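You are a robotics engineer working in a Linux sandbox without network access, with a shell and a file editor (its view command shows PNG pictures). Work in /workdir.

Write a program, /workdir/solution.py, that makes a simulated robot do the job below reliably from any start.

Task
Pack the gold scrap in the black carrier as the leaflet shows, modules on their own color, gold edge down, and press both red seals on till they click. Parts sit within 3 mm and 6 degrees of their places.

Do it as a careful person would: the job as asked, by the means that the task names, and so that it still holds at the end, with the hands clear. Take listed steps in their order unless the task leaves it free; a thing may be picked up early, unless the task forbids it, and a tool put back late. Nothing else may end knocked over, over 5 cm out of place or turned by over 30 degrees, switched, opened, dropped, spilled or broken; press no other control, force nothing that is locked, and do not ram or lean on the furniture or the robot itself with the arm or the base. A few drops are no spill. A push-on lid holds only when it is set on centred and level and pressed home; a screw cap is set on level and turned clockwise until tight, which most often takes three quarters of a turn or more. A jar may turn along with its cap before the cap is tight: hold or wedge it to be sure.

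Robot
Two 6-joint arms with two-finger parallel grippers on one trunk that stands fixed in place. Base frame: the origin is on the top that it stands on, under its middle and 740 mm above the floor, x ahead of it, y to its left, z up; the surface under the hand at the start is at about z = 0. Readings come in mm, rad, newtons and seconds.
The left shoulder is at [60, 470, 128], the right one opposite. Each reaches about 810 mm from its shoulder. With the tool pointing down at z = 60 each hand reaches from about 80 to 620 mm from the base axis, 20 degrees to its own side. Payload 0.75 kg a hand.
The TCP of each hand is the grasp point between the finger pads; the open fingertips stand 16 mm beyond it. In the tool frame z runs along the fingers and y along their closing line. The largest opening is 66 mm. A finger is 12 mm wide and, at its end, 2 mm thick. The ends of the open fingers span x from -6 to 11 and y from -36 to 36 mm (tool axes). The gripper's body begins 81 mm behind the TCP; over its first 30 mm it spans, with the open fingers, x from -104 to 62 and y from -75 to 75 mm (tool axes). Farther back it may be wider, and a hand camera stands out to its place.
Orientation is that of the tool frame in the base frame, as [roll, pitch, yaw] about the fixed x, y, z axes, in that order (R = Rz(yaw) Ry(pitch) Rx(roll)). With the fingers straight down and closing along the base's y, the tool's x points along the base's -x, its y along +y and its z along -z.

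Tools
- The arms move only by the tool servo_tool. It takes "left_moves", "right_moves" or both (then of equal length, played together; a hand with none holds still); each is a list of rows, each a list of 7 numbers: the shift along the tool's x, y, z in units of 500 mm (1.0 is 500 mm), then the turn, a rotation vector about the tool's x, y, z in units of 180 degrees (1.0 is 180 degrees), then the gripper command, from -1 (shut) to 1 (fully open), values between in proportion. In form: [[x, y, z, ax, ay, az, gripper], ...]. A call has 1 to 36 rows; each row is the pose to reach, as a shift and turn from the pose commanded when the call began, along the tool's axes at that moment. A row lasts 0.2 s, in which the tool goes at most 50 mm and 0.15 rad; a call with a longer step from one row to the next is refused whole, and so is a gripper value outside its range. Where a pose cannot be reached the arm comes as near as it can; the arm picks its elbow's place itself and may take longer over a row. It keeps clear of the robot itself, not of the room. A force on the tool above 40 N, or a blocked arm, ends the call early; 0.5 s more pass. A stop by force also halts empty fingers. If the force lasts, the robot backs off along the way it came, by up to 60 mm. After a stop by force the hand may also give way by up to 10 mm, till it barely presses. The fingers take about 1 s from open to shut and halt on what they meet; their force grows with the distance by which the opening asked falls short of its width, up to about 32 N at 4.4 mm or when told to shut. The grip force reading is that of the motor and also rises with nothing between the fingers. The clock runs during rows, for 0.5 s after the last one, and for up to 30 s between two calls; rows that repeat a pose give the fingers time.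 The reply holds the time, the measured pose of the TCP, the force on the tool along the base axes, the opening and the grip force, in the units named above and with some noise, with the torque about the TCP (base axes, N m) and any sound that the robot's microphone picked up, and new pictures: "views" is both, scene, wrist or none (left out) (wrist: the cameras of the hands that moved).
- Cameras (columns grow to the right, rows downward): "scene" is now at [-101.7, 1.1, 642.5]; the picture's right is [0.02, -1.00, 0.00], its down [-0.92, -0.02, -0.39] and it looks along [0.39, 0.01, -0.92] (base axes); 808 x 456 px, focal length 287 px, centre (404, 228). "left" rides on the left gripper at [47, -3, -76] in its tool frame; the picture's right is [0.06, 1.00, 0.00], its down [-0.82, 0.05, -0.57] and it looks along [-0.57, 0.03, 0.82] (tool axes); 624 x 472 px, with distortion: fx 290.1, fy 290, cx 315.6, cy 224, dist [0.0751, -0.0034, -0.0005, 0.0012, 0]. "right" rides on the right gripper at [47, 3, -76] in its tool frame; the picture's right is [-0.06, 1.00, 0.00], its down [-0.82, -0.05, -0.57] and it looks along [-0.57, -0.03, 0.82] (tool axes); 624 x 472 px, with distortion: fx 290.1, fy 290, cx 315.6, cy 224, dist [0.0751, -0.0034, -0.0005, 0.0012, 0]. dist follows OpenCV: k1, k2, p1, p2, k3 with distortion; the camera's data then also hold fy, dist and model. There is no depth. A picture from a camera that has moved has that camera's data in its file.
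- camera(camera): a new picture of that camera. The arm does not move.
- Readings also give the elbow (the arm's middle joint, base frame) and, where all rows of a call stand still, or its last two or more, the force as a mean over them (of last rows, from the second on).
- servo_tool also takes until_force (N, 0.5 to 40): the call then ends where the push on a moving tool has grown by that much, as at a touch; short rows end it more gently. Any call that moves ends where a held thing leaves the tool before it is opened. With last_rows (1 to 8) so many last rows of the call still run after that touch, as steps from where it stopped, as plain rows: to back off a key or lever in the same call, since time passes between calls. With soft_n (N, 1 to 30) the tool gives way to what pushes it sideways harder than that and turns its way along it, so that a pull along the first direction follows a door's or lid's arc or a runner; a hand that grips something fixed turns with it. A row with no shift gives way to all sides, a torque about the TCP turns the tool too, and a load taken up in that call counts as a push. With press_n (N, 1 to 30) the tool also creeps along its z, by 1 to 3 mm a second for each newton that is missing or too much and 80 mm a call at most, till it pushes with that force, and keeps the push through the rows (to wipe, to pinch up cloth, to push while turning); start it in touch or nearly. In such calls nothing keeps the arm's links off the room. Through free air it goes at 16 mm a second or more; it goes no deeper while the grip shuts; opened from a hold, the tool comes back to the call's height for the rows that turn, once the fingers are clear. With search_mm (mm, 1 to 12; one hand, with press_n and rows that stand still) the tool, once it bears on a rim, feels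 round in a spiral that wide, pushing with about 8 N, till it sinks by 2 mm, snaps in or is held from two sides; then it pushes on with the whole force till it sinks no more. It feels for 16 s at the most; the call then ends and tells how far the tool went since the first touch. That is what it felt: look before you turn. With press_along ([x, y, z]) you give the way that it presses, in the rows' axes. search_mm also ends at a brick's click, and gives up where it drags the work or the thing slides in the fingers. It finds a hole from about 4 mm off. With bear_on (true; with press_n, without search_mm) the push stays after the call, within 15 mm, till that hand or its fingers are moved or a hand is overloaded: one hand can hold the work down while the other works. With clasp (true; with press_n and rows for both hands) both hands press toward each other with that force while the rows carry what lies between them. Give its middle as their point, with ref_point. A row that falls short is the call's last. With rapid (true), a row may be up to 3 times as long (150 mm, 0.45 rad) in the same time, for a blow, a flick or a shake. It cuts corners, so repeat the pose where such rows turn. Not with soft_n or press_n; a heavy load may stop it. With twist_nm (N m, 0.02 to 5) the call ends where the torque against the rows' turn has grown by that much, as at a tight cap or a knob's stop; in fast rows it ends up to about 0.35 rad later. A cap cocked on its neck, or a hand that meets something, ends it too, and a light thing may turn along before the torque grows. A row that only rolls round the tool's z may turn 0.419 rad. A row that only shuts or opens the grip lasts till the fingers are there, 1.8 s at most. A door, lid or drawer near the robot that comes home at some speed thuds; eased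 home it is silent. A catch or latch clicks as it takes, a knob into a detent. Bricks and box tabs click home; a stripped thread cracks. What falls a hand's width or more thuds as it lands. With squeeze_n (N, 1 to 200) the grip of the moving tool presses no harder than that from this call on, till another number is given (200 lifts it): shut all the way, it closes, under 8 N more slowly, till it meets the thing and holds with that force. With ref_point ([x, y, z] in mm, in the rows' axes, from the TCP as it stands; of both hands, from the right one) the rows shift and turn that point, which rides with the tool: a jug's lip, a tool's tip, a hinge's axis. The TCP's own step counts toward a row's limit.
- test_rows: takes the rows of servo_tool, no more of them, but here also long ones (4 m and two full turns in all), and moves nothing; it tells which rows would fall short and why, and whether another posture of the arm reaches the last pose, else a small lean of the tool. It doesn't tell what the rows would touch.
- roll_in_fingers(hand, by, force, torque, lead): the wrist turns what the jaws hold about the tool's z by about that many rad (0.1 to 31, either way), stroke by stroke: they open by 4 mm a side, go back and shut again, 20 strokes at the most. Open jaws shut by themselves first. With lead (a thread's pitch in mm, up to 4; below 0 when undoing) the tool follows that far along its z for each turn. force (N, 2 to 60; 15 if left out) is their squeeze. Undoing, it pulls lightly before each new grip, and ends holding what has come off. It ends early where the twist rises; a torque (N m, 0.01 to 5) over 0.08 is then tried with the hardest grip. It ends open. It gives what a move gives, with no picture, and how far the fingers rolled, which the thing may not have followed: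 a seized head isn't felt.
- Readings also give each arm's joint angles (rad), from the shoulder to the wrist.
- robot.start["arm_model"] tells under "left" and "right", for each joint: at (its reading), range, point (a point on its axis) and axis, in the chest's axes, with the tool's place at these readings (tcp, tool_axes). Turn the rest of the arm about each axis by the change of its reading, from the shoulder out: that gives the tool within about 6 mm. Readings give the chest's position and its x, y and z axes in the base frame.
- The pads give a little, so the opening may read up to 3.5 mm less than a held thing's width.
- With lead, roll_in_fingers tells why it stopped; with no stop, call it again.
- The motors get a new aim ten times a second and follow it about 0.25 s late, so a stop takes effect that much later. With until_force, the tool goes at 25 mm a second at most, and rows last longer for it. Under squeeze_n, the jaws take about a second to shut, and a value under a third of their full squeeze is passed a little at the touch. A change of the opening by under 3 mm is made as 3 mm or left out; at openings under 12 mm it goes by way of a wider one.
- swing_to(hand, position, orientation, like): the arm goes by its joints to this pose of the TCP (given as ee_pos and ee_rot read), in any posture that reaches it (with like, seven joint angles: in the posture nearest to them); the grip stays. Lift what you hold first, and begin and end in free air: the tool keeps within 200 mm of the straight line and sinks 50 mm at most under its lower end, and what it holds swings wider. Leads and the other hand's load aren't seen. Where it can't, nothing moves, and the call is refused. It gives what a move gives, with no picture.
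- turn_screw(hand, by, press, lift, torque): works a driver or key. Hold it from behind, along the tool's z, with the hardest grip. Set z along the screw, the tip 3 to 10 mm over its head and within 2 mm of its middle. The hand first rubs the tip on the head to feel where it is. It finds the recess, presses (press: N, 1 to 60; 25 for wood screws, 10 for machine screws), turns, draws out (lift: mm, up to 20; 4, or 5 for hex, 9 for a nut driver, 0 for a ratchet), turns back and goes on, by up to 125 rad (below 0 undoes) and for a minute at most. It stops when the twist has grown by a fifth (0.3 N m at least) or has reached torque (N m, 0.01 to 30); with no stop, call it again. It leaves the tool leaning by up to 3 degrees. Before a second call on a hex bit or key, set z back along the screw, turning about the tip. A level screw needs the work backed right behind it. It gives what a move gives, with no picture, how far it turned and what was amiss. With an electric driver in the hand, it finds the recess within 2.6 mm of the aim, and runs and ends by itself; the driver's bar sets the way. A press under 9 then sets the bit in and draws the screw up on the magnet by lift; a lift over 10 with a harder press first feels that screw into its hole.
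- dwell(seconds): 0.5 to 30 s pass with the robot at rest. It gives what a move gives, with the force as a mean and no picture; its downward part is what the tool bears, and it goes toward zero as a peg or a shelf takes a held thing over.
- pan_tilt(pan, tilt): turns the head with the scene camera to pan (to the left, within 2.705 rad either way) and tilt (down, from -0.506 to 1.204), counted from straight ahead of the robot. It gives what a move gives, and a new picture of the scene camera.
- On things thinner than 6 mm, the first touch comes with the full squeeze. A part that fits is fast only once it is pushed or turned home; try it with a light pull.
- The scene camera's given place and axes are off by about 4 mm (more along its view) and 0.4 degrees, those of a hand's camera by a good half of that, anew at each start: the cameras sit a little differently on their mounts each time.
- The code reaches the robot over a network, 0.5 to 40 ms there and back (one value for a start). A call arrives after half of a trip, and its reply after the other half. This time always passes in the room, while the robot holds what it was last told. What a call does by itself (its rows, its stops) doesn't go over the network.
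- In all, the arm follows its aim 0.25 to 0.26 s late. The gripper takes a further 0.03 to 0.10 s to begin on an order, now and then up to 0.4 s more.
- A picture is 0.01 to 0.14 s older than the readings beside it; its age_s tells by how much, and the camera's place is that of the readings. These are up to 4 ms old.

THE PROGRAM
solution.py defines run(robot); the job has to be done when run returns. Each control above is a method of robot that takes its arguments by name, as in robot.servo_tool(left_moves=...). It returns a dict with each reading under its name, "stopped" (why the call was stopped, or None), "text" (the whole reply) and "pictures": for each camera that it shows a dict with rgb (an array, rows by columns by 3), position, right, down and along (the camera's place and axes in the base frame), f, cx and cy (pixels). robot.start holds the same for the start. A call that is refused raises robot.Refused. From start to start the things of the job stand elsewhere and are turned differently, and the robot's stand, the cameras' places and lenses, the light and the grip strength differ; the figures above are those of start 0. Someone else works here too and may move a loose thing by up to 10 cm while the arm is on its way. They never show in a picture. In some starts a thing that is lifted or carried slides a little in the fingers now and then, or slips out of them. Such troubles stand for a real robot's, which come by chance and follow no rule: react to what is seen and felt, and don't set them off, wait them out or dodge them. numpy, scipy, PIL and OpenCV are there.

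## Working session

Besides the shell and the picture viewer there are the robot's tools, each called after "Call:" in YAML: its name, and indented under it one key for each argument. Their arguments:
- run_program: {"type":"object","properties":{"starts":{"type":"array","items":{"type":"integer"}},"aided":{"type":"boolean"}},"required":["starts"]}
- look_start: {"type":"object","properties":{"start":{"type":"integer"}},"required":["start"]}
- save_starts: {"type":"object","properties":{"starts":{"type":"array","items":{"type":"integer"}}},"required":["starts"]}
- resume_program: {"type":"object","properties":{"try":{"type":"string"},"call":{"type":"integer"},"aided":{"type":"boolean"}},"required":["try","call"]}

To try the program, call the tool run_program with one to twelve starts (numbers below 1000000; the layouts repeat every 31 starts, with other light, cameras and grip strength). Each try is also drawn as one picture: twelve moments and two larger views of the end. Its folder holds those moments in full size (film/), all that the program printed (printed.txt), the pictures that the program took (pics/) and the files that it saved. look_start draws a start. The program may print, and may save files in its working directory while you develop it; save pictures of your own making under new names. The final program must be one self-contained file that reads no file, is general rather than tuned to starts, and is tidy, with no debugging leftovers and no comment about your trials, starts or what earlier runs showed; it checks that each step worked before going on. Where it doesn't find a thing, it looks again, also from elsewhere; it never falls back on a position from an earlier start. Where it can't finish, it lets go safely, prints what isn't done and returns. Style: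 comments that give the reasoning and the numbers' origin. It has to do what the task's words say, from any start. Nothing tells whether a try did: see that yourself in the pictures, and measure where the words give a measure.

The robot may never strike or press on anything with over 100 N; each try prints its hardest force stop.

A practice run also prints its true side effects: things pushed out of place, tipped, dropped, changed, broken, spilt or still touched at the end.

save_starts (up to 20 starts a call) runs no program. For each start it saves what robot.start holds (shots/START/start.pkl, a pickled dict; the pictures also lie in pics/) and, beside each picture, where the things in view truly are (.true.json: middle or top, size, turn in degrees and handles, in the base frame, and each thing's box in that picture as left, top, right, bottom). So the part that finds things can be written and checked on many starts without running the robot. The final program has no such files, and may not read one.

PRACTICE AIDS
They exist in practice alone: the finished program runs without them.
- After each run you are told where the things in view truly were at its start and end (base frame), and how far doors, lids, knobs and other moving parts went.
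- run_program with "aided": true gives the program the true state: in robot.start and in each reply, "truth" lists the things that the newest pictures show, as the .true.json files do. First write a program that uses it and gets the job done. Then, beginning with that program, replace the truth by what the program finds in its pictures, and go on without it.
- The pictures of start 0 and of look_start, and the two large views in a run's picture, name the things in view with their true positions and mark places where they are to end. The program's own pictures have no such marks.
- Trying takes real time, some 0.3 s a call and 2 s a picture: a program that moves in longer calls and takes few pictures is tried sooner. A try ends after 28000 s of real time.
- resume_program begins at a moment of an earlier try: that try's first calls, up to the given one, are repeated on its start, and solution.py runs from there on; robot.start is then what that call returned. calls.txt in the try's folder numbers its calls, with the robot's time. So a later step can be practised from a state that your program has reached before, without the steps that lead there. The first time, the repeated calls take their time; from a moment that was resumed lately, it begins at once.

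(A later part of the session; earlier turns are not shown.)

```bash
cd /workdir; cat src/s4_arms.py src/s5_cell.py
```

```text
# ----------------------------------------------------------------------------
# The arms
# ----------------------------------------------------------------------------
JOINT_ERROR = np.full(6, 0.025)     # readings are off by up to 6 degrees in all, anew at each start
PLAY = np.array([1.0, 1.0, 1.0, 0.004, 0.004, 0.004])       # flex and backlash, which vary with posture
MOUNT_ERROR = np.array([2, 2, 2, 0.003, 0.003, 0.003])
SAG = np.array([0, 0.012, 0.008, 0, 0, 0])                  # shoulder and elbow rest below their aim
# Friction lets each joint stop anywhere within some 4 to 10 mrad of its aim.  Swung out by
# more than twice that and brought back, it always comes from one side and stops repeatably.
SWING = np.array([0.018, 0, 0, 0.025, 0.025, 0.03])
SLACK = np.array([0.004, 0.016, 0.013, 0, 0, 0])            # how far an aim must go back to reverse a joint
ROW_SHIFT, ROW_TURN, ROWS = 40.0, 0.11, 18                  # well inside servo_tool's limits


class Trouble(Exception):
    """A step did not work; it may be tried again."""


def gripper_balls(width):
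    """The gripper as balls (x, y, z, radius) in the tool frame; the radii include some leeway."""
    balls = [(x, y, -93, 24) for x in (-16, 16) for y in range(-60, 61, 20)]                 # rail
    balls += [(48, 0, -81, 21)]                                                              # camera
    balls += [(x, y, z, 24) for x, z in ((-60, -130), (-96, -121)) for y in (-17, 17)]       # bracket
    balls += [(0, 0, z, 50) for z in (-135, -170, -205)]                                     # wrist
    for height in (0, 3, 6, 10, 14, 19, 25, 32, 40, 50, 62, 76):   # the fingers taper to their tips
        half, thick, radius = min(5 + 0.4 * height, 29), min(2 + 0.435 * height, 26), 0.03 * height
        balls += [(TIP[0] + x, side * (width / 2 + y), TIP[2] - height, radius) for side in (-1, 1)
                  for x in np.linspace(-half, half, 4 if height < 12 else 6) for y in (0, thick)]
    return np.array(balls, float)


def moved_balls(T, balls):
    return np.c_[apply(T, balls[:, :3]), balls[:, 3]]


def arm_balls(shoulder, q):
    """Upper arm and forearm, which are about 70 mm thick."""
    upper = shift(*shoulder) @ turn(2, q[0]) @ turn(1, q[1])
    elbow = apply(upper, UPPER_ARM)
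    wrist = apply(upper @ shift(*UPPER_ARM) @ turn(1, q[2]), [0, 0, FOREARM])
    return np.c_[np.vstack([np.linspace(shoulder, elbow, 6)[3:], np.linspace(elbow, wrist, 6)[1:]]), np.full(8, 52)]


def strain(q):
    """How awkward a posture is: infinite beyond the joints' ranges, high with the arm stretched."""
    room = np.minimum(q - JOINT_MIN, JOINT_MAX - q)
    if room.min() < 0:
        return np.inf
    return (np.maximum(0, 1 - room / [0.2, 0.2, 0.6, 0.2, 0.2, 0.2]) ** 2) @ [2, 2, 6, 2, 2, 2]


class Arm:
    """One arm.  Poses are true ones; joint angles and aim are in terms of the readings."""

    def __init__(self, start, call, kalman, side):
        self.call, self.kalman, self.side = call, kalman, side
        self.shoulder = np.add(start["chest position"], start["arm_model"][side]["point"][1])
        self.offsets, self.play, self.mount_error = kalman.add(JOINT_ERROR), kalman.add(PLAY), kalman.add(MOUNT_ERROR)
        self.q = None
        self.read(start)
        self.aim = forward(self.shoulder, self.q)
        self.mount = inv(self.aim) @ camera_pose(start["pictures"][side])
        self.fingers = Thing(kalman, "fingers", EYE, FIXED, self)
        self.opening, self.lead, self.held, self.grasp = OPEN, -SAG, None, None
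        self.parked = self.calibrated = False

    def read(self, reply):
        rot = Rotation.from_euler("xyz", reply[self.side + "_ee_rot"]).as_matrix()
        q = inverse(self.shoulder, pose(rot, reply[self.side + "_ee_pos"]))
        if self.q is not None:
            self.kalman.forget(self.play, PLAY, 0.99 * np.exp(-norm(q - self.q) / 0.5))
        self.q, self.width, self.reply = q, reply[self.side + "_width"], reply

    def world(self, x=None):
        x = self.kalman.x if x is None else x
        return nudged(forward(self.shoulder, self.q + x[self.offsets]), x[self.play])

    def unknowns(self):
        return np.r_[self.offsets, self.play]

    def camera_mount(self, x=None):
        return self.mount @ nudged(EYE, (self.kalman.x if x is None else x)[self.mount_error])

    def joints(self, T):
        """What the joints read with the tool truly at T."""
        return inverse(self.shoulder, nudged(T, -self.kalman.x[self.play])) - self.kalman.x[self.offsets]

    def balls(self, q, gripper):
        true = q + self.kalman.x[self.offsets]
        return np.vstack([moved_balls(forward(self.shoulder, true), gripper), arm_balls(self.shoulder, true)])

    def work_space(self, T):
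        """The room that the arm takes up as it works at T and above."""
        return np.vstack([self.balls(self.joints(raised(T, height)), gripper_balls(OPEN)) for height in (0, 45, 90)])

    def send(self, aims, **options):
        """One servo_tool call through these aims."""
        steps = [inv(self.aim) @ T for T in aims]
        rows = [[*(D[:3, 3] / 500), *(rotvec(D) / np.pi), 2 * self.opening / OPEN - 1] for D in steps]
        self.call("servo_tool", **{self.side + "_moves": np.array(rows).tolist()}, **options)
        self.aim, self.parked = aims[-1], False
        if self.reply["stopped"] or "press_n" in options:       # the robot then holds the place where it stands
            self.aim = forward(self.shoulder, self.q)
        return self.reply["stopped"]

    def follow(self, path, **options):
        """Move through these joint readings, in as many rows as it takes."""
        q, aims = inverse(self.shoulder, self.aim), []
        for goal in path:
            goal = np.clip(goal + self.lead, JOINT_MIN - 0.03, JOINT_MAX + 0.03)
            ends = [forward(self.shoulder, p) for p in np.linspace(q, goal, 5)]
            steps = np.array([gap(a, b) for a, b in zip(ends, ends[1:])])
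            count = int(4 * max(norm(steps[:, :3]).max() / ROW_SHIFT, norm(steps[:, 3:]).max() / ROW_TURN)) + 1
            aims += [forward(self.shoulder, p) for p in np.linspace(q, goal, count + 1)[1:]]
            q = goal
        for i in range(0, len(aims), ROWS):
            stopped = self.send(aims[i:i + ROWS], **options)
            if stopped:
                raise Trouble(f"the {self.side} arm was stopped: {stopped}")

    def glide(self, start, goal, step=3.0):
        """The joint path along a straight line, in rows of step mm."""
        d = gap(goal, start)
        count = int(np.ceil(max(norm(d[:3]), 100 * norm(d[3:])) / step - 1e-6))
        return [self.joints(nudged(start, d * (i + 1) / count)) for i in range(count)]

    def grip(self, opening):
        self.opening = min(opening, OPEN)
        self.send([self.aim])

    def approach(self, T, away, gain):
        """Back off from T, swing every joint to one side, and come in slowly."""
        far, near = self.joints(shift(*(40 * away)) @ T), shift(*(12 * away)) @ T
        back = [self.joints(shift(*(18 * away)) @ T)] if norm(gap(self.world(), T)[:3]) < 15 else []
        self.follow(back + [far, far + SWING, far + SWING, far, self.joints(near), self.joints(near)]
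                    + self.glide(near, T))
        # Where the joints stop short this time, they will the next: lead them by as much.
        self.lead = self.lead + gain * np.clip(self.joints(T) - self.q, -0.02, 0.02)

    def back_off(self, away, distance):
        """Leave in a straight line the way it came, taking up the joints' slack at once."""
        path = self.glide(self.world(), shift(*(distance * away)) @ self.world(), 10)
        slack = SLACK * np.clip((path[1] - self.q) / 0.01, -1, 1)
        self.follow([q + slack for q in path])

    def press_down(self, force):
        """Press straight down with so many newtons for two seconds; whether something clicked."""
        self.send([self.aim] * 10, press_n=force, press_along=(self.world()[:3, :3].T @ -UP).tolist())
        return any(line.startswith("heard") and ("snap" in line or "click" in line)
                   for line in self.reply["text"].splitlines())

    def joint_readings(self, q):
        """All seven joints as the robot counts them: the third is fixed, the left arm is mirrored."""
        sign = -1 if self.side == "left" else 1
        return [sign * q[0], q[1], 0.0, q[2], sign * q[3], q[4], sign * q[5]]

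    def park_pose(self):
        """Above the arm's own base, where it hides nothing on the table from the scene camera."""
        side = np.sign(self.shoulder[1])
        return shift(self.shoulder[0], self.shoulder[1], 260) @ turn(2, 0.3 * side) @ shift(190) @ DOWN

    def swing(self, T):
        angles = Rotation.from_matrix(T[:3, :3]).as_euler("xyz")
        self.call("swing_to", hand=self.side, position=T[:3, 3].tolist(), orientation=angles.tolist(),
                  like=np.array(self.joint_readings(inverse(self.shoulder, T))).tolist())
        self.aim = forward(self.shoulder, self.q) if self.reply["stopped"] else T


class Obstacles:
    """The table, the things' boxes and the robot's own parts."""

    def __init__(self, placed_boxes, balls=np.zeros((0, 4))):
        self.balls = balls
        self.rot = np.concatenate([np.tile(T[:3, :3], (len(boxes), 1, 1)) for T, boxes in placed_boxes])
        self.middle = np.vstack([apply(T, boxes[:, :3]) for T, boxes in placed_boxes])
        self.half = np.vstack([boxes[:, 3:] for _, boxes in placed_boxes])

    def clearance(self, balls, enough=20.0):
        points, radii = balls[:, :3], balls[:, 3]
        least = min(enough, (points[:, 2] - radii).min())
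        reach = np.einsum("nij,nj->ni", abs(self.rot), self.half) + enough
        near = (abs(points[:, None] - self.middle) < reach + radii[:, None, None]).all(2)
        i, n = near.nonzero()
        if len(i):
            out = abs(np.einsum("kij,ki->kj", self.rot[n], points[i] - self.middle[n])) - self.half[n]
            least = min(least, (norm(np.maximum(out, 0)) + np.minimum(out.max(1), 0) - radii[i]).min())
        if len(self.balls):
            least = min(least, ball_clearance(balls, self.balls))
        return least


def ball_clearance(a, b):
    return (cdist(a[:, :3], b[:, :3]) - a[:, 3:] - b[:, 3]).min()


# ----------------------------------------------------------------------------
# The work cell: what is where, and how to move among it
# ----------------------------------------------------------------------------
HEAD_ERROR = np.array([4, 4, 6, 0.008, 0.008, 0.008])       # 4 mm and 0.4 degrees, as specified
HEAD_TILT = 1.15                                            # shows the table from the trunk to its far edge
STANDING = np.array([2, 2, 0.2, 0.008, 0.008, 0.02])         # a module can lean in its slot
TABLE_MIDDLE = np.array([320.0, 0, 0])


def lies(kind):
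    """The ways a thing may wait to be picked up: (pose, doubt), the usual one first."""
    if kind in CHIP_HALF:   # on its foam block, tipped off the block's edge, or on the table
        tipped = shift(z=13) @ turn(0, 35 * DEG)
        return ([(shift(z=PEDESTAL_TOP), RESTING), (EYE, RESTING)]
                + [(turn(2, k * np.pi / 2) @ tipped, PROPPED) for k in range(4)])
    return [(EYE, RESTING)]


class Cell:
    def __init__(self, robot):
        self.robot, self.kalman = robot, Filter()
        self.arms = [Arm(robot.start, self.call, self.kalman, side) for side in ("left", "right")]
        self.head_error = self.kalman.add(HEAD_ERROR)
        self.things, self.carrier = [], None
        stand = Shape()
        stand.box(0, 0, 62, 62, 0, 700)
        for arm in self.arms:
            stand.box(*arm.shoulder[:2], 100, 100, 0, 25)
            stand.box(*arm.shoulder[:2], 60, 60, 0, 170)
        self.fixtures = [(EYE, stand.boxes)]

    def call(self, control, **arguments):
        """Use one of the robot's controls.  Both arms are read each time: an idle one creeps by millimetres."""
        try:
            reply = getattr(self.robot, control)(**arguments)
        except self.robot.Refused as refusal:
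            raise Trouble(f"the robot refuses: {refusal}") from refusal
        for arm in self.arms:
            arm.read(reply)
        return reply

    def other(self, arm):
        return self.arms[arm is self.arms[0]]

    def all(self, kind):
        return [t for t in self.things if t.kind == kind]

    def obstacles(self, without=(), beside=None):
        """Everything that is not in a hand; beside an arm, the other arm and its load as well."""
        placed = [(t.world(), t.shape.boxes) for t in self.things
                  if t not in without and (beside is None or t is not beside.held)]
        if beside is None:
            return Obstacles(self.fixtures + placed)
        other = self.other(beside)
        return Obstacles(self.fixtures + placed, other.balls(other.q, gripper_balls(other.width)))

    # -- moving ---------------------------------------------------------------
    def make_room(self, arm, T):
        """Send the other arm away if it is idle and stands near where this one is to work."""
        other = self.other(arm)
        if not other.held and ball_clearance(arm.work_space(T), other.balls(other.q, gripper_balls(OPEN))) < 15:
            self.park(other)

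    def way(self, arm, T):
        """The lowest way to T that keeps clear of everything: (mm to spare, joint path)."""
        gripper = gripper_balls(max(arm.width, arm.opening))
        if arm.held:
            load = apply(arm.held.local(), arm.held.shape.surface(arm.held.shape.extent / 14 + 3))
            gripper = np.vstack([gripper, np.c_[load, np.zeros(len(load))]])
        obstacles, start, goal = self.obstacles(beside=arm), arm.world(), arm.joints(T)
        ends = [obstacles.clearance(arm.balls(q, gripper)) for q in (arm.q, goal)]
        # Things may have been moved since they were seen, so a long way is at least as high as any of them.
        low = 0 if norm(gap(T, start)[:3]) < 80 else 125
        fold, stretch = np.array([0, -0.3, 0.2, 0, 0.1, 0]), np.array([0, 0.4, -0.7, 0, 0.3, 0])
        detours = list(itertools.product((low, 170, 240), (0 * fold, fold, stretch, 2 * fold, 2 * stretch)))
        detours += [(170, d) for d in np.random.default_rng(0).normal(size=(60, 6)) * [0.2, 0.5, 0.7, 0.5, 0.5, 0.7]]
        best = (-np.inf, None)
        for level, detour in detours:
            a, b = (np.clip(arm.joints(raised(P, max(0, level - P[2, 3]))), JOINT_MIN, JOINT_MAX) for P in (start, T))
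            path = [arm.q, a, np.clip((a + b) / 2 + detour, JOINT_MIN, JOINT_MAX), b, goal]
            steps = np.vstack([np.linspace(p, q, int(abs(q - p).max() / 0.03) + 2) for p, q in zip(path, path[1:])])
            # Near either end the way need only be as free as that end is.
            need = np.minimum(18, np.minimum(ends[0] + 80 * norm(steps - arm.q), ends[1] + 80 * norm(steps - goal)) - 2)
            spare = min(obstacles.clearance(arm.balls(q, gripper)) - n for q, n in zip(steps, need))
            if spare > best[0]:
                best = (spare, [q for p, q in zip(path, path[1:]) if norm(q - p) > 1e-3])
            if spare >= 0:
                break
        return best

    def travel(self, arm, T, yielding=False):
        other = self.other(arm)
        spare, path = self.way(arm, T)
        if spare < 0 and not (yielding or other.parked or other.held and other.world()[2, 3] < 150):
            self.park(other)
            spare, path = self.way(arm, T)
        if spare < -12:
            raise Trouble(f"the {arm.side} arm has no free way")
        arm.follow(path + path[-1:] * 2)        # the last two rows let the arm come to rest

    def park(self, arm):
        if not arm.parked:
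            self.travel(arm, arm.park_pose(), yielding=True)
            arm.swing(arm.park_pose())      # an absolute pose, so the aim is known exactly again
            arm.parked = True

    # -- looking --------------------------------------------------------------
    def look(self, arm):
        picture = self.call("camera", camera=arm.side)["pictures"][arm.side]
        view = View(picture, lambda x=None: arm.world(x) @ arm.camera_mount(x), np.r_[arm.unknowns(), arm.mount_error])
        if not arm.calibrated and arm.width > OPEN - 1:
            fit = Fit(self.kalman, view, arm.fingers, [])
            if fit.share > 0.6:
                self.kalman.accept(fit)
        view.mask_fingers(arm.camera_mount(), max(arm.width, 0))
        return view

    def overview(self, pan=0.0):
        """A picture from the head, with the hands out of the way."""
        for arm in self.arms:
            self.park(arm)
        picture = self.call("pan_tilt", pan=pan, tilt=HEAD_TILT)["pictures"]["scene"]
        given = camera_pose(picture)
        return View(picture, lambda x=None: given @ nudged(EYE, (self.kalman.x if x is None else x)[self.head_error]),
                    self.head_error)

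    def viewpoint(self, point, distances, arms, cost, busy=None):
        """The cheapest (arm, pose) with the point in sight above the fingers; None if there is none."""
        options, obstacles, gripper = [], self.obstacles(), gripper_balls(OPEN)
        for arm, distance in itertools.product(arms, distances):
            sight = shift(0.3 * distance - 47, 0, 76 - 0.95 * distance)     # 17 degrees off the tool's axis
            for heading, lean in itertools.product(np.arange(0, 360, 20) * DEG, np.array([0, 15, 30, 45]) * DEG):
                T = shift(*point) @ turn(2, heading) @ DOWN @ turn(1, -lean) @ sight
                q = arm.joints(T)
                options.append((strain(q) + 0.3 * norm(q - arm.q) + arm.parked + cost(T @ arm.mount), arm, T))
        for _, arm, T in sorted((o for o in options if o[0] < np.inf), key=lambda option: option[0]):
            balls, ray = arm.balls(arm.joints(T), gripper), np.linspace(apply(T, arm.mount[:3, 3]), point, 30)[:-8]
            if (obstacles.clearance(balls) >= 15 and obstacles.clearance(np.c_[ray, np.zeros(22)]) > 0
                    and (busy is None or ball_clearance(balls, busy) >= 20)):
                return arm, T
        return None

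    def look_at(self, point, distance, arms=None, unlike=()):
        """A picture of the point from above, and not from near these earlier camera poses."""
        def cost(camera):
            alike = any(norm(rotvec(inv(P) @ camera)) < 0.7 for P in unlike)
            return np.inf if alike else 2 * np.arccos(unit(camera[:3, 3] - point)[2])

        found = self.viewpoint(point, [distance], arms or [arm for arm in self.arms if not arm.held], cost)
        if not found:
            raise Trouble("no hand camera can get a view of the place")
        arm, T = found
        if not self.other(arm).held:
            self.park(self.other(arm))
        arm.opening = OPEN
        self.travel(arm, T)
        return self.look(arm)

    def track(self, view, thing, doubt=PUSHED, enough=0.5, guess=None):
        """Refine a thing that should be in view; if it fits badly, see whether it has moved by doubt."""
        fit = Fit(self.kalman, view, thing, self.things)
        if fit.share < 0.9:
            loosened = Filter(self.kalman)
            loosened.loosen(thing.block, doubt)
            moved = Fit(loosened, view, thing, self.things, guess)
            if moved.evidence > 1.15 * fit.evidence + 0.2 and moved.share > enough:
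                self.kalman.P, fit = loosened.P, moved
        if fit.share > enough:
            self.kalman.accept(fit)
        return fit.share > enough

    def candidates(self, view, thing, middle, radius, others):
        """Rough poses at which the thing may be in the picture: (handicap, pose, doubt)."""
        shape, ways, eye = thing.shape, lies(thing.kind), view.world()[:3, 3]
        if thing in self.things and thing.kind in ("carrier", "lid"):      # moved by 10 cm at most
            yield 0, align(view, shape, flattened(thing.world()), 125, 45)[1], RESTING
        for seed in seeds(view, shape, apply(ways[0][0], shape.anchor)[2], middle, radius, others)[:8]:
            for rank, (lie, doubt) in enumerate(ways):      # the unusual ways have more freedom to fit
                anchor = apply(lie, shape.anchor)
                on_ray = eye + (seed - eye) * (anchor[2] - eye[2]) / (seed[2] - eye[2])
                T = align(view, shape, shift(*(on_ray - anchor)) @ lie, max(8, 0.55 * shape.blob), shape.period / 2)[1]
                yield 0.08 * (rank > 0), T, doubt

    def detect(self, view, thing, middle, radius, enough=0.55):
        """Seek a thing of this kind that is not yet accounted for, and place the thing there."""
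        others = [t for t in self.things if thing not in (t, t.parent)]
        taken = Obstacles(self.fixtures + [(t.world(), t.shape.boxes) for t in others])
        best, before, eye = (enough, None), (thing.base, thing.parent), view.world()[:3, 3]
        for handicap, T, doubt in self.candidates(view, thing, middle, radius, others):
            trial = Filter(self.kalman)
            trial.forget(thing.block, doubt)
            thing.base, thing.parent = T, None
            fit = Fit(trial, view, thing, self.things)
            centre = thing.centre(fit.x)
            twin = any(norm(np.cross(t.centre() - eye, unit(centre - eye))) < t.shape.boxes[0, 3:5].min() + 6
                       for t in others if t.kind == thing.kind)
            if (fit.share - handicap > best[0] and norm(fit.x[thing.block][3:5]) < 20 * DEG and not twin
                    and taken.clearance(np.r_[centre, 0][None]) > 0.5):
                best = (fit.share - handicap, T, doubt)
            if best[0] > 0.85:
                break
        thing.base, thing.parent = before
        if best[1] is None:
            return False
        thing.put(*best[1:])
        thing.lost = False
        self.kalman.accept(Fit(self.kalman, view, thing, self.things))
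        if thing not in self.things:
            self.things.append(thing)
        return True

    def hunt(self, thing, near):
        """Look for a thing with the hand cameras, from close to a place outward over the whole table."""
        spots = [np.array([x, y, 0.0]) for x in (120, 320, 520) for y in range(-500, 501, 200)]
        for spot in [near, near] + sorted(spots, key=lambda s: norm(s - near)):
            try:
                view = self.look_at(spot, 260, unlike=[arm.world() @ arm.mount for arm in self.arms if spot is near])
            except Trouble:
                continue
            if self.detect(view, thing, spot, 220):
                return True
        return False

    def find(self, thing, near):
        """Find a thing anew: from the head, from the head turned aside, and then from the hands."""
        for pan in (0, 0.35 * np.sign(near[1] + 1e-6)):
            if self.detect(self.overview(pan), thing, TABLE_MIDDLE, TABLE_Y):
                return
        if not self.hunt(thing, near):
            raise Trouble(f"the {thing.kind} is nowhere to be seen")

    # -- the first survey -----------------------------------------------------
    def survey(self):
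        for arm in self.arms:
            arm.swing(arm.park_pose())
            arm.parked = True
        view, missing = self.overview(), []
        for kind in ("carrier", "leaflet", "rack", "lid", "bar", "seal", "seal") + 2 * ("large chip",):
            thing = Thing(self.kalman, kind, EYE)
            if not self.detect(view, thing, TABLE_MIDDLE, TABLE_Y, 0.45):
                missing.append(thing)
        for thing in missing:
            self.find(thing, TABLE_MIDDLE)
        self.carrier = self.all("carrier")[0]
        for arm in self.arms:
            self.calibrate(arm)
        self.survey_rack()
        self.survey_chips()

    def calibrate(self, arm):
        """Two views of the carrier tell most of what this arm's readings are off by."""
        seen = []
        for radius in (60, 20, 20, 20):
            view = self.look_at(self.carrier.world()[:3, 3], 300, [arm], seen)
            guess = align(view, self.carrier.shape, self.carrier.world(), radius, 10)[1]
            if self.track(view, self.carrier, PUSHED, 0.7, guess):
                seen.append(view.world())
            else:
                self.find(self.carrier, self.carrier.world()[:3, 3])
            if len(seen) == 2:
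                arm.calibrated = True
                return
        raise Trouble(f"the {arm.side} camera does not see the carrier")

    def survey_rack(self):
        rack, seen = self.all("rack")[0], []
        for _ in range(3):
            view = self.look_at(rack.world()[:3, 3], 220, unlike=seen)
            seen.append(view.world())
            self.track(view, rack, PUSHED, 0.3)
            for y in RACK_Y:
                T = rack.world() @ shift(0, y, RACK_FLOOR)
                if all(norm(t.world()[:3, 3] - T[:3, 3]) > 12 for t in self.things if t.kind in MODULES):
                    score, T, kind = max(((*align(view, SHAPES[kind], T, 8, 3), kind) for kind in MODULES),
                                         key=lambda option: option[0])
                    module = Thing(self.kalman, kind, T, STANDING)
                    if score > 0.25 and self.track(view, module, STANDING, 0.25):
                        self.things.append(module)
            if all(len(self.all(kind)) == 3 for kind in MODULES):
                break
        self.things.remove(rack)
        self.fixtures.append((rack.world(), rack.shape.boxes))

    def survey_chips(self):
        """The head sees the small chips poorly, but they wait among the large ones."""
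        near = np.mean([t.world()[:3, 3] for t in self.all("large chip")], 0)
        for _ in range(2):
            if not self.hunt(Thing(self.kalman, "small chip", EYE), near):
                raise Trouble("a small chip is nowhere to be seen")
        for kind in CHIP_HALF:      # the foam blocks stay when the chips have left
            self.fixtures += [(shift(*t.world()[:2, 3]), np.array([[0, 0, 2, 40, 45, 2], [0, 0, 8, 11, 11, 7.5]]))
                              for t in self.all(kind)]
```

```bash
cd /workdir; cat src/s6_plan.py src/s7_job.py
```

```text
# ----------------------------------------------------------------------------
# Choosing arms and grasps
# ----------------------------------------------------------------------------
HOVER = 60.0                        # this far above a grasp or a seat, a load clears the carrier's posts
LEANS = np.arange(-40, 41, 10) * DEG


class Grasp:
    """A pinch: the tool's pose in the thing's frame, and the opening before and after."""

    def __init__(self, tips, facing, lean, width, opening, cost=0.0):
        # Leaning lowers one corner of the 10 mm wide tips, so they are raised by as much.
        self.T = shift(*tips) @ facing @ shift(z=-5 * abs(np.sin(lean))) @ turn(1, lean) @ shift(*-TIP)
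        self.width, self.opening, self.cost = width, opening, cost + (lean / (25 * DEG)) ** 2
        self.places = True          # whether the hand camera sees enough of the thing to seat it


def grasps(kind):
    quarters = [turn(2, k * np.pi / 2) @ DOWN for k in range(4)]
    if kind in MODULES:
        # On the bare strip under the top edge, and off the middle: there the fingers miss the
        # posts, and the camera can see the near end.  Neighbours stand 20 mm apart.
        found = []
        for x, facing, lean in itertools.product((-54, -44, -32, 32, 44, 54), quarters[::2], LEANS):
            grasp = Grasp((x, 0, MODULE_HEIGHT - 11), facing, lean, 3.0, 16, (abs(x) - 32) / 30)
            grasp.places = x * facing[0, 0] > 0
            found.append(grasp)
        return found
    if kind in CHIP_HALF:
        width = 2 * CHIP_HALF[kind]
        return [Grasp((0, 0, 1.2), facing, lean, width, width + 11) for facing in quarters for lean in LEANS]
    if kind == "seal":
        return [Grasp((0, 0, 7.5), turn(2, k * np.pi / 8) @ DOWN, lean, 2 * SEAL_RADIUS, 32)
                for k in range(16) for lean in LEANS]
    tips, width = {"bar": ((0, 0, 4), 15.8), "lid": ((0, 0, LID_TOP + 3), 18)}[kind]
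    return [Grasp(tips, facing, lean, width, 34) for facing in quarters[::2] for lean in LEANS]


def turned_copies(kind, T):
    """All the poses in which a thing looks the same as in T."""
    count = min(16, 360 // SHAPES[kind].period)
    return [T @ turn(2, 2 * np.pi * k / count) for k in range(count)]


def reach_cost(arm, T):
    return max(strain(arm.joints(T)), strain(arm.joints(raised(T, HOVER))))


def tightness(clearance):
    return np.inf if clearance < 0.3 else 3 * max(0, 1 - clearance / 6) ** 2


def cheapest(options, extra):
    """The best of (cost, ...) options once a slow extra cost is added; None if all are infinite."""
    best = (np.inf, None)
    for option in sorted(options, key=lambda option: option[0]):
        if option[0] >= best[0]:
            break
        cost = option[0] + extra(*option[1:])
        if cost < best[0]:
            best = (cost, *option[1:])
    return best if best[0] < np.inf else None


class Planner:
    """Ways to bring one thing from where it is to one of its goals."""

    def __init__(self, cell, thing):
        self.cell, self.thing, self.grasps = cell, thing, grasps(thing.kind)
        self.obstacles = cell.obstacles(without=[thing])

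    def stances(self, arm, T, placing):
        """(cost, grasp) for each grasp with which the arm gets at the thing in pose T."""
        options = [(reach_cost(arm, T @ g.T), g) for g in self.grasps if g.places or not placing]
        return [(cost, g) for cost, g in options if cost < np.inf]

    def crowding(self, arm, tool, opening):
        return tightness(self.obstacles.clearance(arm.balls(arm.joints(tool), gripper_balls(opening))))

    def direct(self, start, goals, arms=None):
        """(cost, arm, grasp, goal): one arm picks the thing up and sets it down."""
        options = [(cost + g.cost + reach_cost(arm, goal @ g.T) + 0.3 * arm.parked, arm, g, goal)
                   for arm in arms or self.cell.arms for cost, g in self.stances(arm, start, True) for goal in goals]
        picking = functools.lru_cache(None)(lambda arm, g: self.crowding(arm, start @ g.T, g.opening))
        return cheapest(options, lambda arm, g, goal: picking(arm, g) + self.crowding(arm, goal @ g.T, g.opening))

    def relay(self, start, goals):
        """(cost, arm, grasp, spot): set it down on a free spot from which the other arm can go on."""
        outline = self.thing.shape.surface(10)
        outline = np.c_[outline[:, :2], np.full(len(outline), 30), np.full(len(outline), 28)]
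        low = outline - (0, 0, 27, 28)
        spots = [shift(x, y) @ turn(2, a) for x in range(100, 460, 20) for y in range(-160, 161, 20)
                 for a in (0, np.pi / 2)]
        spots = [T for T in spots if self.obstacles.clearance(moved_balls(T, outline)) > 0
                 and self.obstacles.clearance(moved_balls(T, low * (1.5, 1.5, 1, 1))) > 2]
        spots.sort(key=lambda T: max(norm(T[:3, 3] - arm.shoulder) for arm in self.cell.arms))
        options = []
        for spot in spots[:24:3]:
            first = self.direct(start, turned_copies(self.thing.kind, spot))
            second = first and self.direct(spot, goals)
            if second:
                options.append((first[0] + second[0], *first[1:]))
        return min(options, key=lambda option: option[0], default=None)

    def handover(self, start, goals, held=None):
        """(cost, giver, grasp, meeting pose, taker's grasp): pass the thing from hand to hand."""
        options = []
        for giver in [self.thing.parent] if held else self.cell.arms:
            taker = self.cell.other(giver)
            gives = [(0, held)] if held else [(cost + g.cost + self.crowding(giver, start @ g.T, g.opening), g)
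                                              for cost, g in self.stances(giver, start, False)]
            takes = [(cost + g.cost + self.crowding(taker, goal @ g.T, g.opening), g)
                     for goal in goals for cost, g in self.stances(taker, goal, True)]
            options += [(a + b, giver, give, take) for a, give in gives for b, take in takes]

        def extra(giver, give, take):
            apart = ball_clearance(moved_balls(give.T, gripper_balls(give.opening)),
                                   moved_balls(take.T, gripper_balls(take.opening)))
            return np.inf if apart < 14 else (self.meeting(giver, give, take) or [np.inf])[0]
        best = cheapest(options, extra)
        return best and (*best[:3], self.meeting(*best[1:])[1], best[3])

    @functools.lru_cache(None)
    def meeting(self, giver, give, take):
        """(cost, pose of the thing) at which both hands can hold it at ease, low over the table."""
        taker, options = self.cell.other(giver), []
        up = -unit(give.T[:3, 2] + take.T[:3, 2])
        level = pose(Rotation.align_vectors([[0, 0, 1]], [up])[0].as_matrix())
        for x, y, heading in itertools.product((190, 250, 310), (-60, 0, 60), np.arange(0, 360, 20) * DEG):
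            T = shift(x, y, 85) @ turn(2, heading) @ level
            options.append((strain(giver.joints(raised(T @ give.T, 30))) + strain(taker.joints(raised(T @ take.T, 50))), T))

        def extra(T):
            a, b = (arm.balls(arm.joints(T @ g.T), gripper_balls(g.opening)) for arm, g in ((giver, give), (taker, take)))
            return 0 if min(ball_clearance(a, b), self.obstacles.clearance(np.vstack([a, b]))) >= 14 else np.inf
        return cheapest(options, extra)


# ----------------------------------------------------------------------------
# The job
# ----------------------------------------------------------------------------
# The leaflet's steps: what goes where, in the carrier's frame.
STEPS = ([(MODULES[i // 3], shift(x, 0, FLOOR) @ turn(2, np.pi / 2)) for i, x in enumerate(SLOT_X)]
         + [(kind, shift(PAD_X[kind], y, PAD_TOP)) for kind in PAD_X for y in (-PAD_Y, PAD_Y)]
         + [("bar", shift(BAR_X, 0, FLOOR + MODULE_HEIGHT)), ("lid", shift(z=FLOOR))]
         + [("seal", shift(x, 0, SEAL_SEAT)) for x in (-STUD_X, STUD_X)])
# For each kind: how far above its seat it first meets the carrier, and how exactly it is aimed there.
ENTRY = {"green module": (SLOT_TOP - FLOOR, 1.5), "blue module": (SLOT_TOP - FLOOR, 1.5),
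         "large chip": (GUIDE_TOP - PAD_TOP - PINS, 0.7), "small chip": (GUIDE_TOP - PAD_TOP - PINS, 0.7),
         "bar": (POST_TOP - FLOOR - MODULE_HEIGHT, 1.0), "lid": (STUD_TOP - FLOOR, 1.5),
         "seal": (STUD_TOP - SEAL_SEAT, 0.8)}
# A load's pose in the tool frame: the pads fix all but sliding and pivoting between them.
IN_GRIP = np.array([1.5, 0.3, 1.5, 0.006, 0.03, 0.004])
SLID = np.array([4, 0.2, 4, 0.004, 0.1, 0.004])
ASKEW = np.array([3, 3, 5, 0.08, 0.08, 0.05])               # a part that has missed its seat
JOSTLED = np.array([1.5, 1.5, 0, 0, 0, 0.01])               # the carrier is loose and yields to any push
SEAL_FORCE = 26                                             # seals take up to 25 N
LET_GO = np.array([1.5, 1.5, 2, 0.04, 0.04, 0.03])


def footprint(thing):
    x, y, z, half_x, half_y, half_z = thing.shape.boxes[0]
    if thing.kind == "seal":
        half_x = half_y = 0
    return np.c_[rectangle(x, y, half_x, half_y), np.full(4, z - half_z)]


class Packer:
    def __init__(self, robot):
        self.robot, self.cell = robot, Cell(robot)
        self.kalman = self.cell.kalman
        self.watchers = []

    # -- exact positioning ----------------------------------------------------
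    def home_in(self, arm, target, points, tolerance, observe, away=UP):
        """Approach again and again until these tool points are within tolerance of their place."""
        def miss():
            off = apply(arm.world(), points) - apply(target(), points)
            along = off @ away
            return max(norm(off - np.outer(along, away)).max() / tolerance, abs(along).max() / 2.5)

        arm.approach(shift(*(7 * away)) @ target(), away, 1.0)      # the first may miss by 6 mm any way
        observe()
        for attempt in range(14):
            arm.approach(target(), away, 0.6 if attempt < 2 else 0.4)
            allowed = 1 + max(0, attempt - 3) / 8
            if miss() < allowed:        # the readings alone show when to go round again
                observe()
                if miss() < 1.2 * allowed:
                    return
        raise Trouble(f"the {arm.side} hand does not settle where it should")

    def sight(self, arm, thing):
        doubt = SLID if isinstance(thing.parent, Arm) else STANDING if thing.kind in MODULES else PUSHED
        if not self.cell.track(self.cell.look(arm), thing, doubt, 0.3 if thing.kind in MODULES else 0.5):
            thing.lost = not isinstance(thing.parent, Arm)
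            raise Trouble(f"the {thing.kind} is not where it was")

    def check_grip(self, arm):
        thing = arm.held
        if arm.width < max(1.2, arm.grasp.width - 5):               # the pads give by up to 3.5 mm
            thing.put(thing.world(), PROPPED)
            thing.lost, arm.held = True, None
            raise Trouble(f"the {thing.kind} has slipped out")

    def check_load(self, arm, view):
        """See how the load sits in the fingers now."""
        self.check_grip(arm)
        self.kalman.loosen(arm.held.block, SLID / 20)
        return self.cell.track(view, arm.held, SLID, 0.35)

    def check_own_load(self, arm):
        self.check_grip(arm)
        if arm.held.kind not in MODULES:    # a module shows its own hand's camera only its rim
            self.check_load(arm, self.cell.look(arm))

    # -- taking and leaving ---------------------------------------------------
    def take(self, arm, thing, grasp, away=UP):
        """From a first look at a distance to closed fingers."""
        def target(height):
            return shift(*(height * away)) @ thing.world() @ grasp.T

        arm.opening = OPEN
        self.cell.make_room(arm, target(0))
        self.cell.travel(arm, target(HOVER))
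        self.sight(arm, thing)
        arm.grip(grasp.opening)
        tips = TIP + np.array([[0, -1, 0], [0, 1, 0]]) * grasp.opening / 2
        self.home_in(arm, lambda: target(6), tips, 1.8, lambda: None, away)
        arm.follow(arm.glide(target(6), target(0)))
        arm.grip(0)
        if not max(1.2, grasp.width - 5) < arm.width < grasp.width + 3:
            arm.grip(grasp.opening)
            arm.back_off(away, HOVER)
            thing.lost = thing.parent is None
            raise Trouble(f"the fingers missed the {thing.kind}")
        # Closing centres the thing and squares it to the pads; the rest stays as it was.
        in_hand = gap(inv(arm.world()) @ thing.world(), inv(grasp.T))
        thing.put(nudged(inv(grasp.T), in_hand * [1, 0, 1, 0, 1, 0]), IN_GRIP, arm)
        arm.held, arm.grasp = thing, grasp

    def pick(self, arm, thing, grasp):
        self.take(arm, thing, grasp)
        arm.back_off(UP, HOVER)
        self.check_own_load(arm)

    def release(self, arm):
        arm.follow([arm.q])             # stop pressing first, or the hand would jump as it opens
        thing, T = arm.held, arm.held.world()
        arm.grip(arm.grasp.opening)
        arm.held = None
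        thing.put(T, LET_GO)
        arm.back_off(UP, HOVER)
        arm.grip(OPEN)

    def set_down(self, arm, spot):
        """Leave the load on a free spot of the table."""
        thing = arm.held
        self.cell.make_room(arm, spot @ inv(thing.local()))
        self.cell.travel(arm, raised(spot @ inv(thing.local()), HOVER))
        self.check_own_load(arm)
        T = spot @ inv(thing.local())
        self.home_in(arm, lambda: raised(T, 6), apply(thing.local(), footprint(thing)), 3, lambda: None)
        arm.follow(arm.glide(raised(T, 6), raised(T, -1)))
        self.release(arm)
        thing.put(spot, RESTING)
        self.sight(arm, thing)

    def hand_over(self, giver, meeting, grasp):
        thing, taker, given = giver.held, self.cell.other(giver), giver.grasp
        self.cell.park(taker)
        self.cell.travel(giver, meeting @ inv(thing.local()))
        self.check_own_load(giver)
        self.take(taker, thing, grasp, -(thing.world() @ grasp.T)[:3, 2])
        giver.held = None
        giver.grip(given.opening)
        giver.back_off(-giver.world()[:3, 2], HOVER)
        giver.opening = OPEN
        self.cell.park(giver)
        self.check_own_load(taker)

    # -- seating --------------------------------------------------------------
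    def post_watcher(self, arm, goal):
        """Bring the other hand's camera to where it sees the load at its goal from the side."""
        thing, other = arm.held, self.cell.other(arm)
        point = apply(goal, thing.shape.boxes[0, :3])

        def cost(camera):
            ray = camera[:3, 3] - point
            facing = abs(unit(ray) @ goal[:3, 1]) if thing.kind in MODULES else 1
            return norm(ray) / 100 + 6 * (1 - facing) if facing > 0.55 else np.inf

        found = self.cell.viewpoint(point, (220, 270, 320, 370), [other], cost,
                                    arm.work_space(goal @ inv(thing.local())))
        self.watchers = [other] if found else []
        if found:
            other.opening = OPEN
            self.cell.travel(*found)

    def observe(self, arm, thing):
        """Refine the carrier and the part in work with both cameras; whether the part was seen."""
        carrier = part = False
        for eye in self.watchers + [arm]:
            view = self.cell.look(eye)
            carrier |= self.cell.track(view, self.cell.carrier, PUSHED, 0.4)
            if not arm.held:
                part |= self.cell.track(view, thing, ASKEW, 0.35)
            elif eye is not arm or thing.kind not in MODULES:
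                part |= self.check_load(arm, view)
        if not carrier:
            self.cell.carrier.lost = True
            raise Trouble("the carrier is not where it was")
        return part

    def misfit(self, thing, seat):
        """How far each corner of the thing is from its place."""
        return apply(thing.world(), footprint(thing)) - apply(self.cell.carrier.world() @ seat, footprint(thing))

    def way_in(self, arm, seat):
        """The load's poses, in the carrier's frame, from just above its seat to a light push on it."""
        depth = ENTRY[arm.held.kind][0]
        if arm.held.kind not in MODULES:
            return [raised(seat, depth + 4), raised(seat, -1)]
        # The slot's end walls have no lead-in and leave about 1 mm of play.  So the module dips by
        # 4 degrees, its lower corner goes in 3 mm short of the wall, and a slant brings that corner
        # against the wall before the other one, 9 mm higher, goes in.
        end = np.sign(arm.grasp.T[0, 3])
        dipped = shift(end * MODULE_HALF) @ turn(1, end * 4 * DEG) @ shift(-end * MODULE_HALF)
        return [seat @ shift(end * (0.45 * sunk - 2.2), 0, depth - sunk) @ dipped for sunk in (-4, 10)] + [raised(seat, -4)]

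    def lower(self, arm, seat, tools):
        """Follow these tool poses down, and ease the load toward its seat wherever it catches."""
        thing, goal = arm.held, tools[-1]
        arm.follow([q for a, b in zip(tools, tools[1:]) for q in arm.glide(a, b)])
        # A module whose ends are both between the walls drops the rest of the way when let go.
        nearly, tries = (11, 2) if thing.kind in MODULES else (min(ENTRY[thing.kind][0] / 2, 4), 8)
        for _ in range(tries):
            self.kalman.loosen(self.cell.carrier.block, JOSTLED)
            self.observe(arm, thing)
            off = self.misfit(thing, seat)
            if off[:, 2].max() < nearly:
                return
            # The arm yields about 1 N a millimetre: 6 mm below the hand is a light push.
            sink = np.clip(goal[2, 3] - arm.world()[2, 3] + 6, 0, 3)
            slide = -off.mean(0)[:2]
            start, goal = goal, shift(*(unit(slide) * np.clip(3 * norm(slide), 0, 2.5)), -sink) @ goal
            arm.follow(arm.glide(start, goal))
        arm.follow([arm.q])
        arm.back_off(UP, 40)
        raise Trouble(f"the {thing.kind} does not go down into its place")

    def insert(self, arm, seat):
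        thing, carrier, way = arm.held, self.cell.carrier, self.way_in(arm, seat)

        def tool(T):
            return carrier.world() @ T @ inv(thing.local())

        self.cell.make_room(arm, tool(seat))
        self.cell.travel(arm, raised(tool(way[0]), 42))
        self.post_watcher(arm, carrier.world() @ seat)
        self.observe(arm, thing)
        away = carrier.world()[:3, :3] @ unit(gap(way[0], way[1])[:3])
        self.home_in(arm, lambda: tool(way[0]), apply(thing.local(), footprint(thing)), ENTRY[thing.kind][1],
                     lambda: self.observe(arm, thing), away)
        if thing.kind == "seal":
            arm.follow(arm.glide(tool(way[0]), raised(tool(way[0]), -8)))
            thing.clicked = arm.press_down(SEAL_FORCE)
        else:
            self.lower(arm, seat, [tool(T) for T in way])
        self.release(arm)
        if thing.kind == "seal":
            arm.swing(arm.aim)          # pressing has shifted the robot's aim by an unknown amount
        self.kalman.loosen(carrier.block, JOSTLED)
        thing.put(seat, LET_GO, carrier)
        self.verify(arm, thing, seat)

    def verify(self, arm, thing, seat):
        """The task allows 3 mm; a part that is in its seat lies within 1.5 mm."""
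        if not self.observe(arm, thing):
            thing.lost = True
            raise Trouble(f"the {thing.kind} is not to be seen in its place")
        off = self.misfit(thing, seat)
        # A module is either down between its walls or rests 18 mm higher on one of them.
        limit = 7 if thing.kind in MODULES else min(0.75 * ENTRY[thing.kind][0], 3.5)
        if off[:, 2].max() > limit or norm(off.mean(0)[:2]) > max(limit, 3):
            raise Trouble(f"the {thing.kind} sits askew")
        if thing.kind == "seal" and not thing.clicked:
            print("no click")
        thing.put(seat, LET_GO / 2, self.cell.carrier)

    # -- the steps ------------------------------------------------------------
    def fetch(self, thing, seat):
        """Get the thing into a hand that can seat it."""
        cell = self.cell
        planner, start = Planner(cell, thing), thing.world()
        goals = turned_copies(thing.kind, cell.carrier.world() @ seat)
        direct = planner.direct(start, goals)
        detour = None
        if not direct or direct[0] > 7:
            detour = (planner.handover if thing.kind in MODULES else planner.relay)(start, goals)
        if detour and (not direct or detour[0] + 5 < direct[0]):
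            _, arm, grasp, place, *taken = detour
            self.pick(arm, thing, grasp)
            if taken:
                self.hand_over(arm, place, *taken)
            else:
                self.set_down(arm, place)
                self.fetch(thing, seat)
        elif direct:
            self.pick(direct[1], thing, direct[2])
        else:
            raise Trouble(f"no hand can bring the {thing.kind} to its place")

    def pack(self, thing, seat):
        cell = self.cell
        for lost in (t for t in (cell.carrier, thing) if t.lost):
            cell.find(lost, lost.world()[:3, 3])
        if not any(arm.held for arm in cell.arms):
            self.fetch(thing, seat)
        arm, planner = thing.parent, Planner(cell, thing)

        def cost(copy):
            tool = cell.carrier.world() @ copy @ arm.grasp.T
            return reach_cost(arm, tool) + planner.crowding(arm, tool, arm.grasp.opening)

        self.insert(arm, min(turned_copies(thing.kind, seat), key=cost))
        thing.packed = True

    def regroup(self):
        for arm in self.cell.arms:
            try:
                if arm.held:
                    self.check_grip(arm)
            except Trouble as trouble:
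                print(trouble)
            if arm.world()[2, 3] < 75:
                arm.back_off(UP, 50)

    def work(self):
        self.cell.survey()
        for kind, seat in STEPS:
            goal = self.cell.carrier.world() @ seat
            thing = min((t for t in self.cell.all(kind) if not t.packed), key=lambda t: norm(gap(t.world(), goal)[:2]))
            for _ in range(5):
                try:
                    self.pack(thing, seat)
                    break
                except Trouble as trouble:
                    print(trouble)
                    self.regroup()
            if not thing.packed:
                print("gave up on", kind)
                break
        for arm in self.cell.arms:
            self.cell.park(arm)


def run(robot):
    Packer(robot).work()
```

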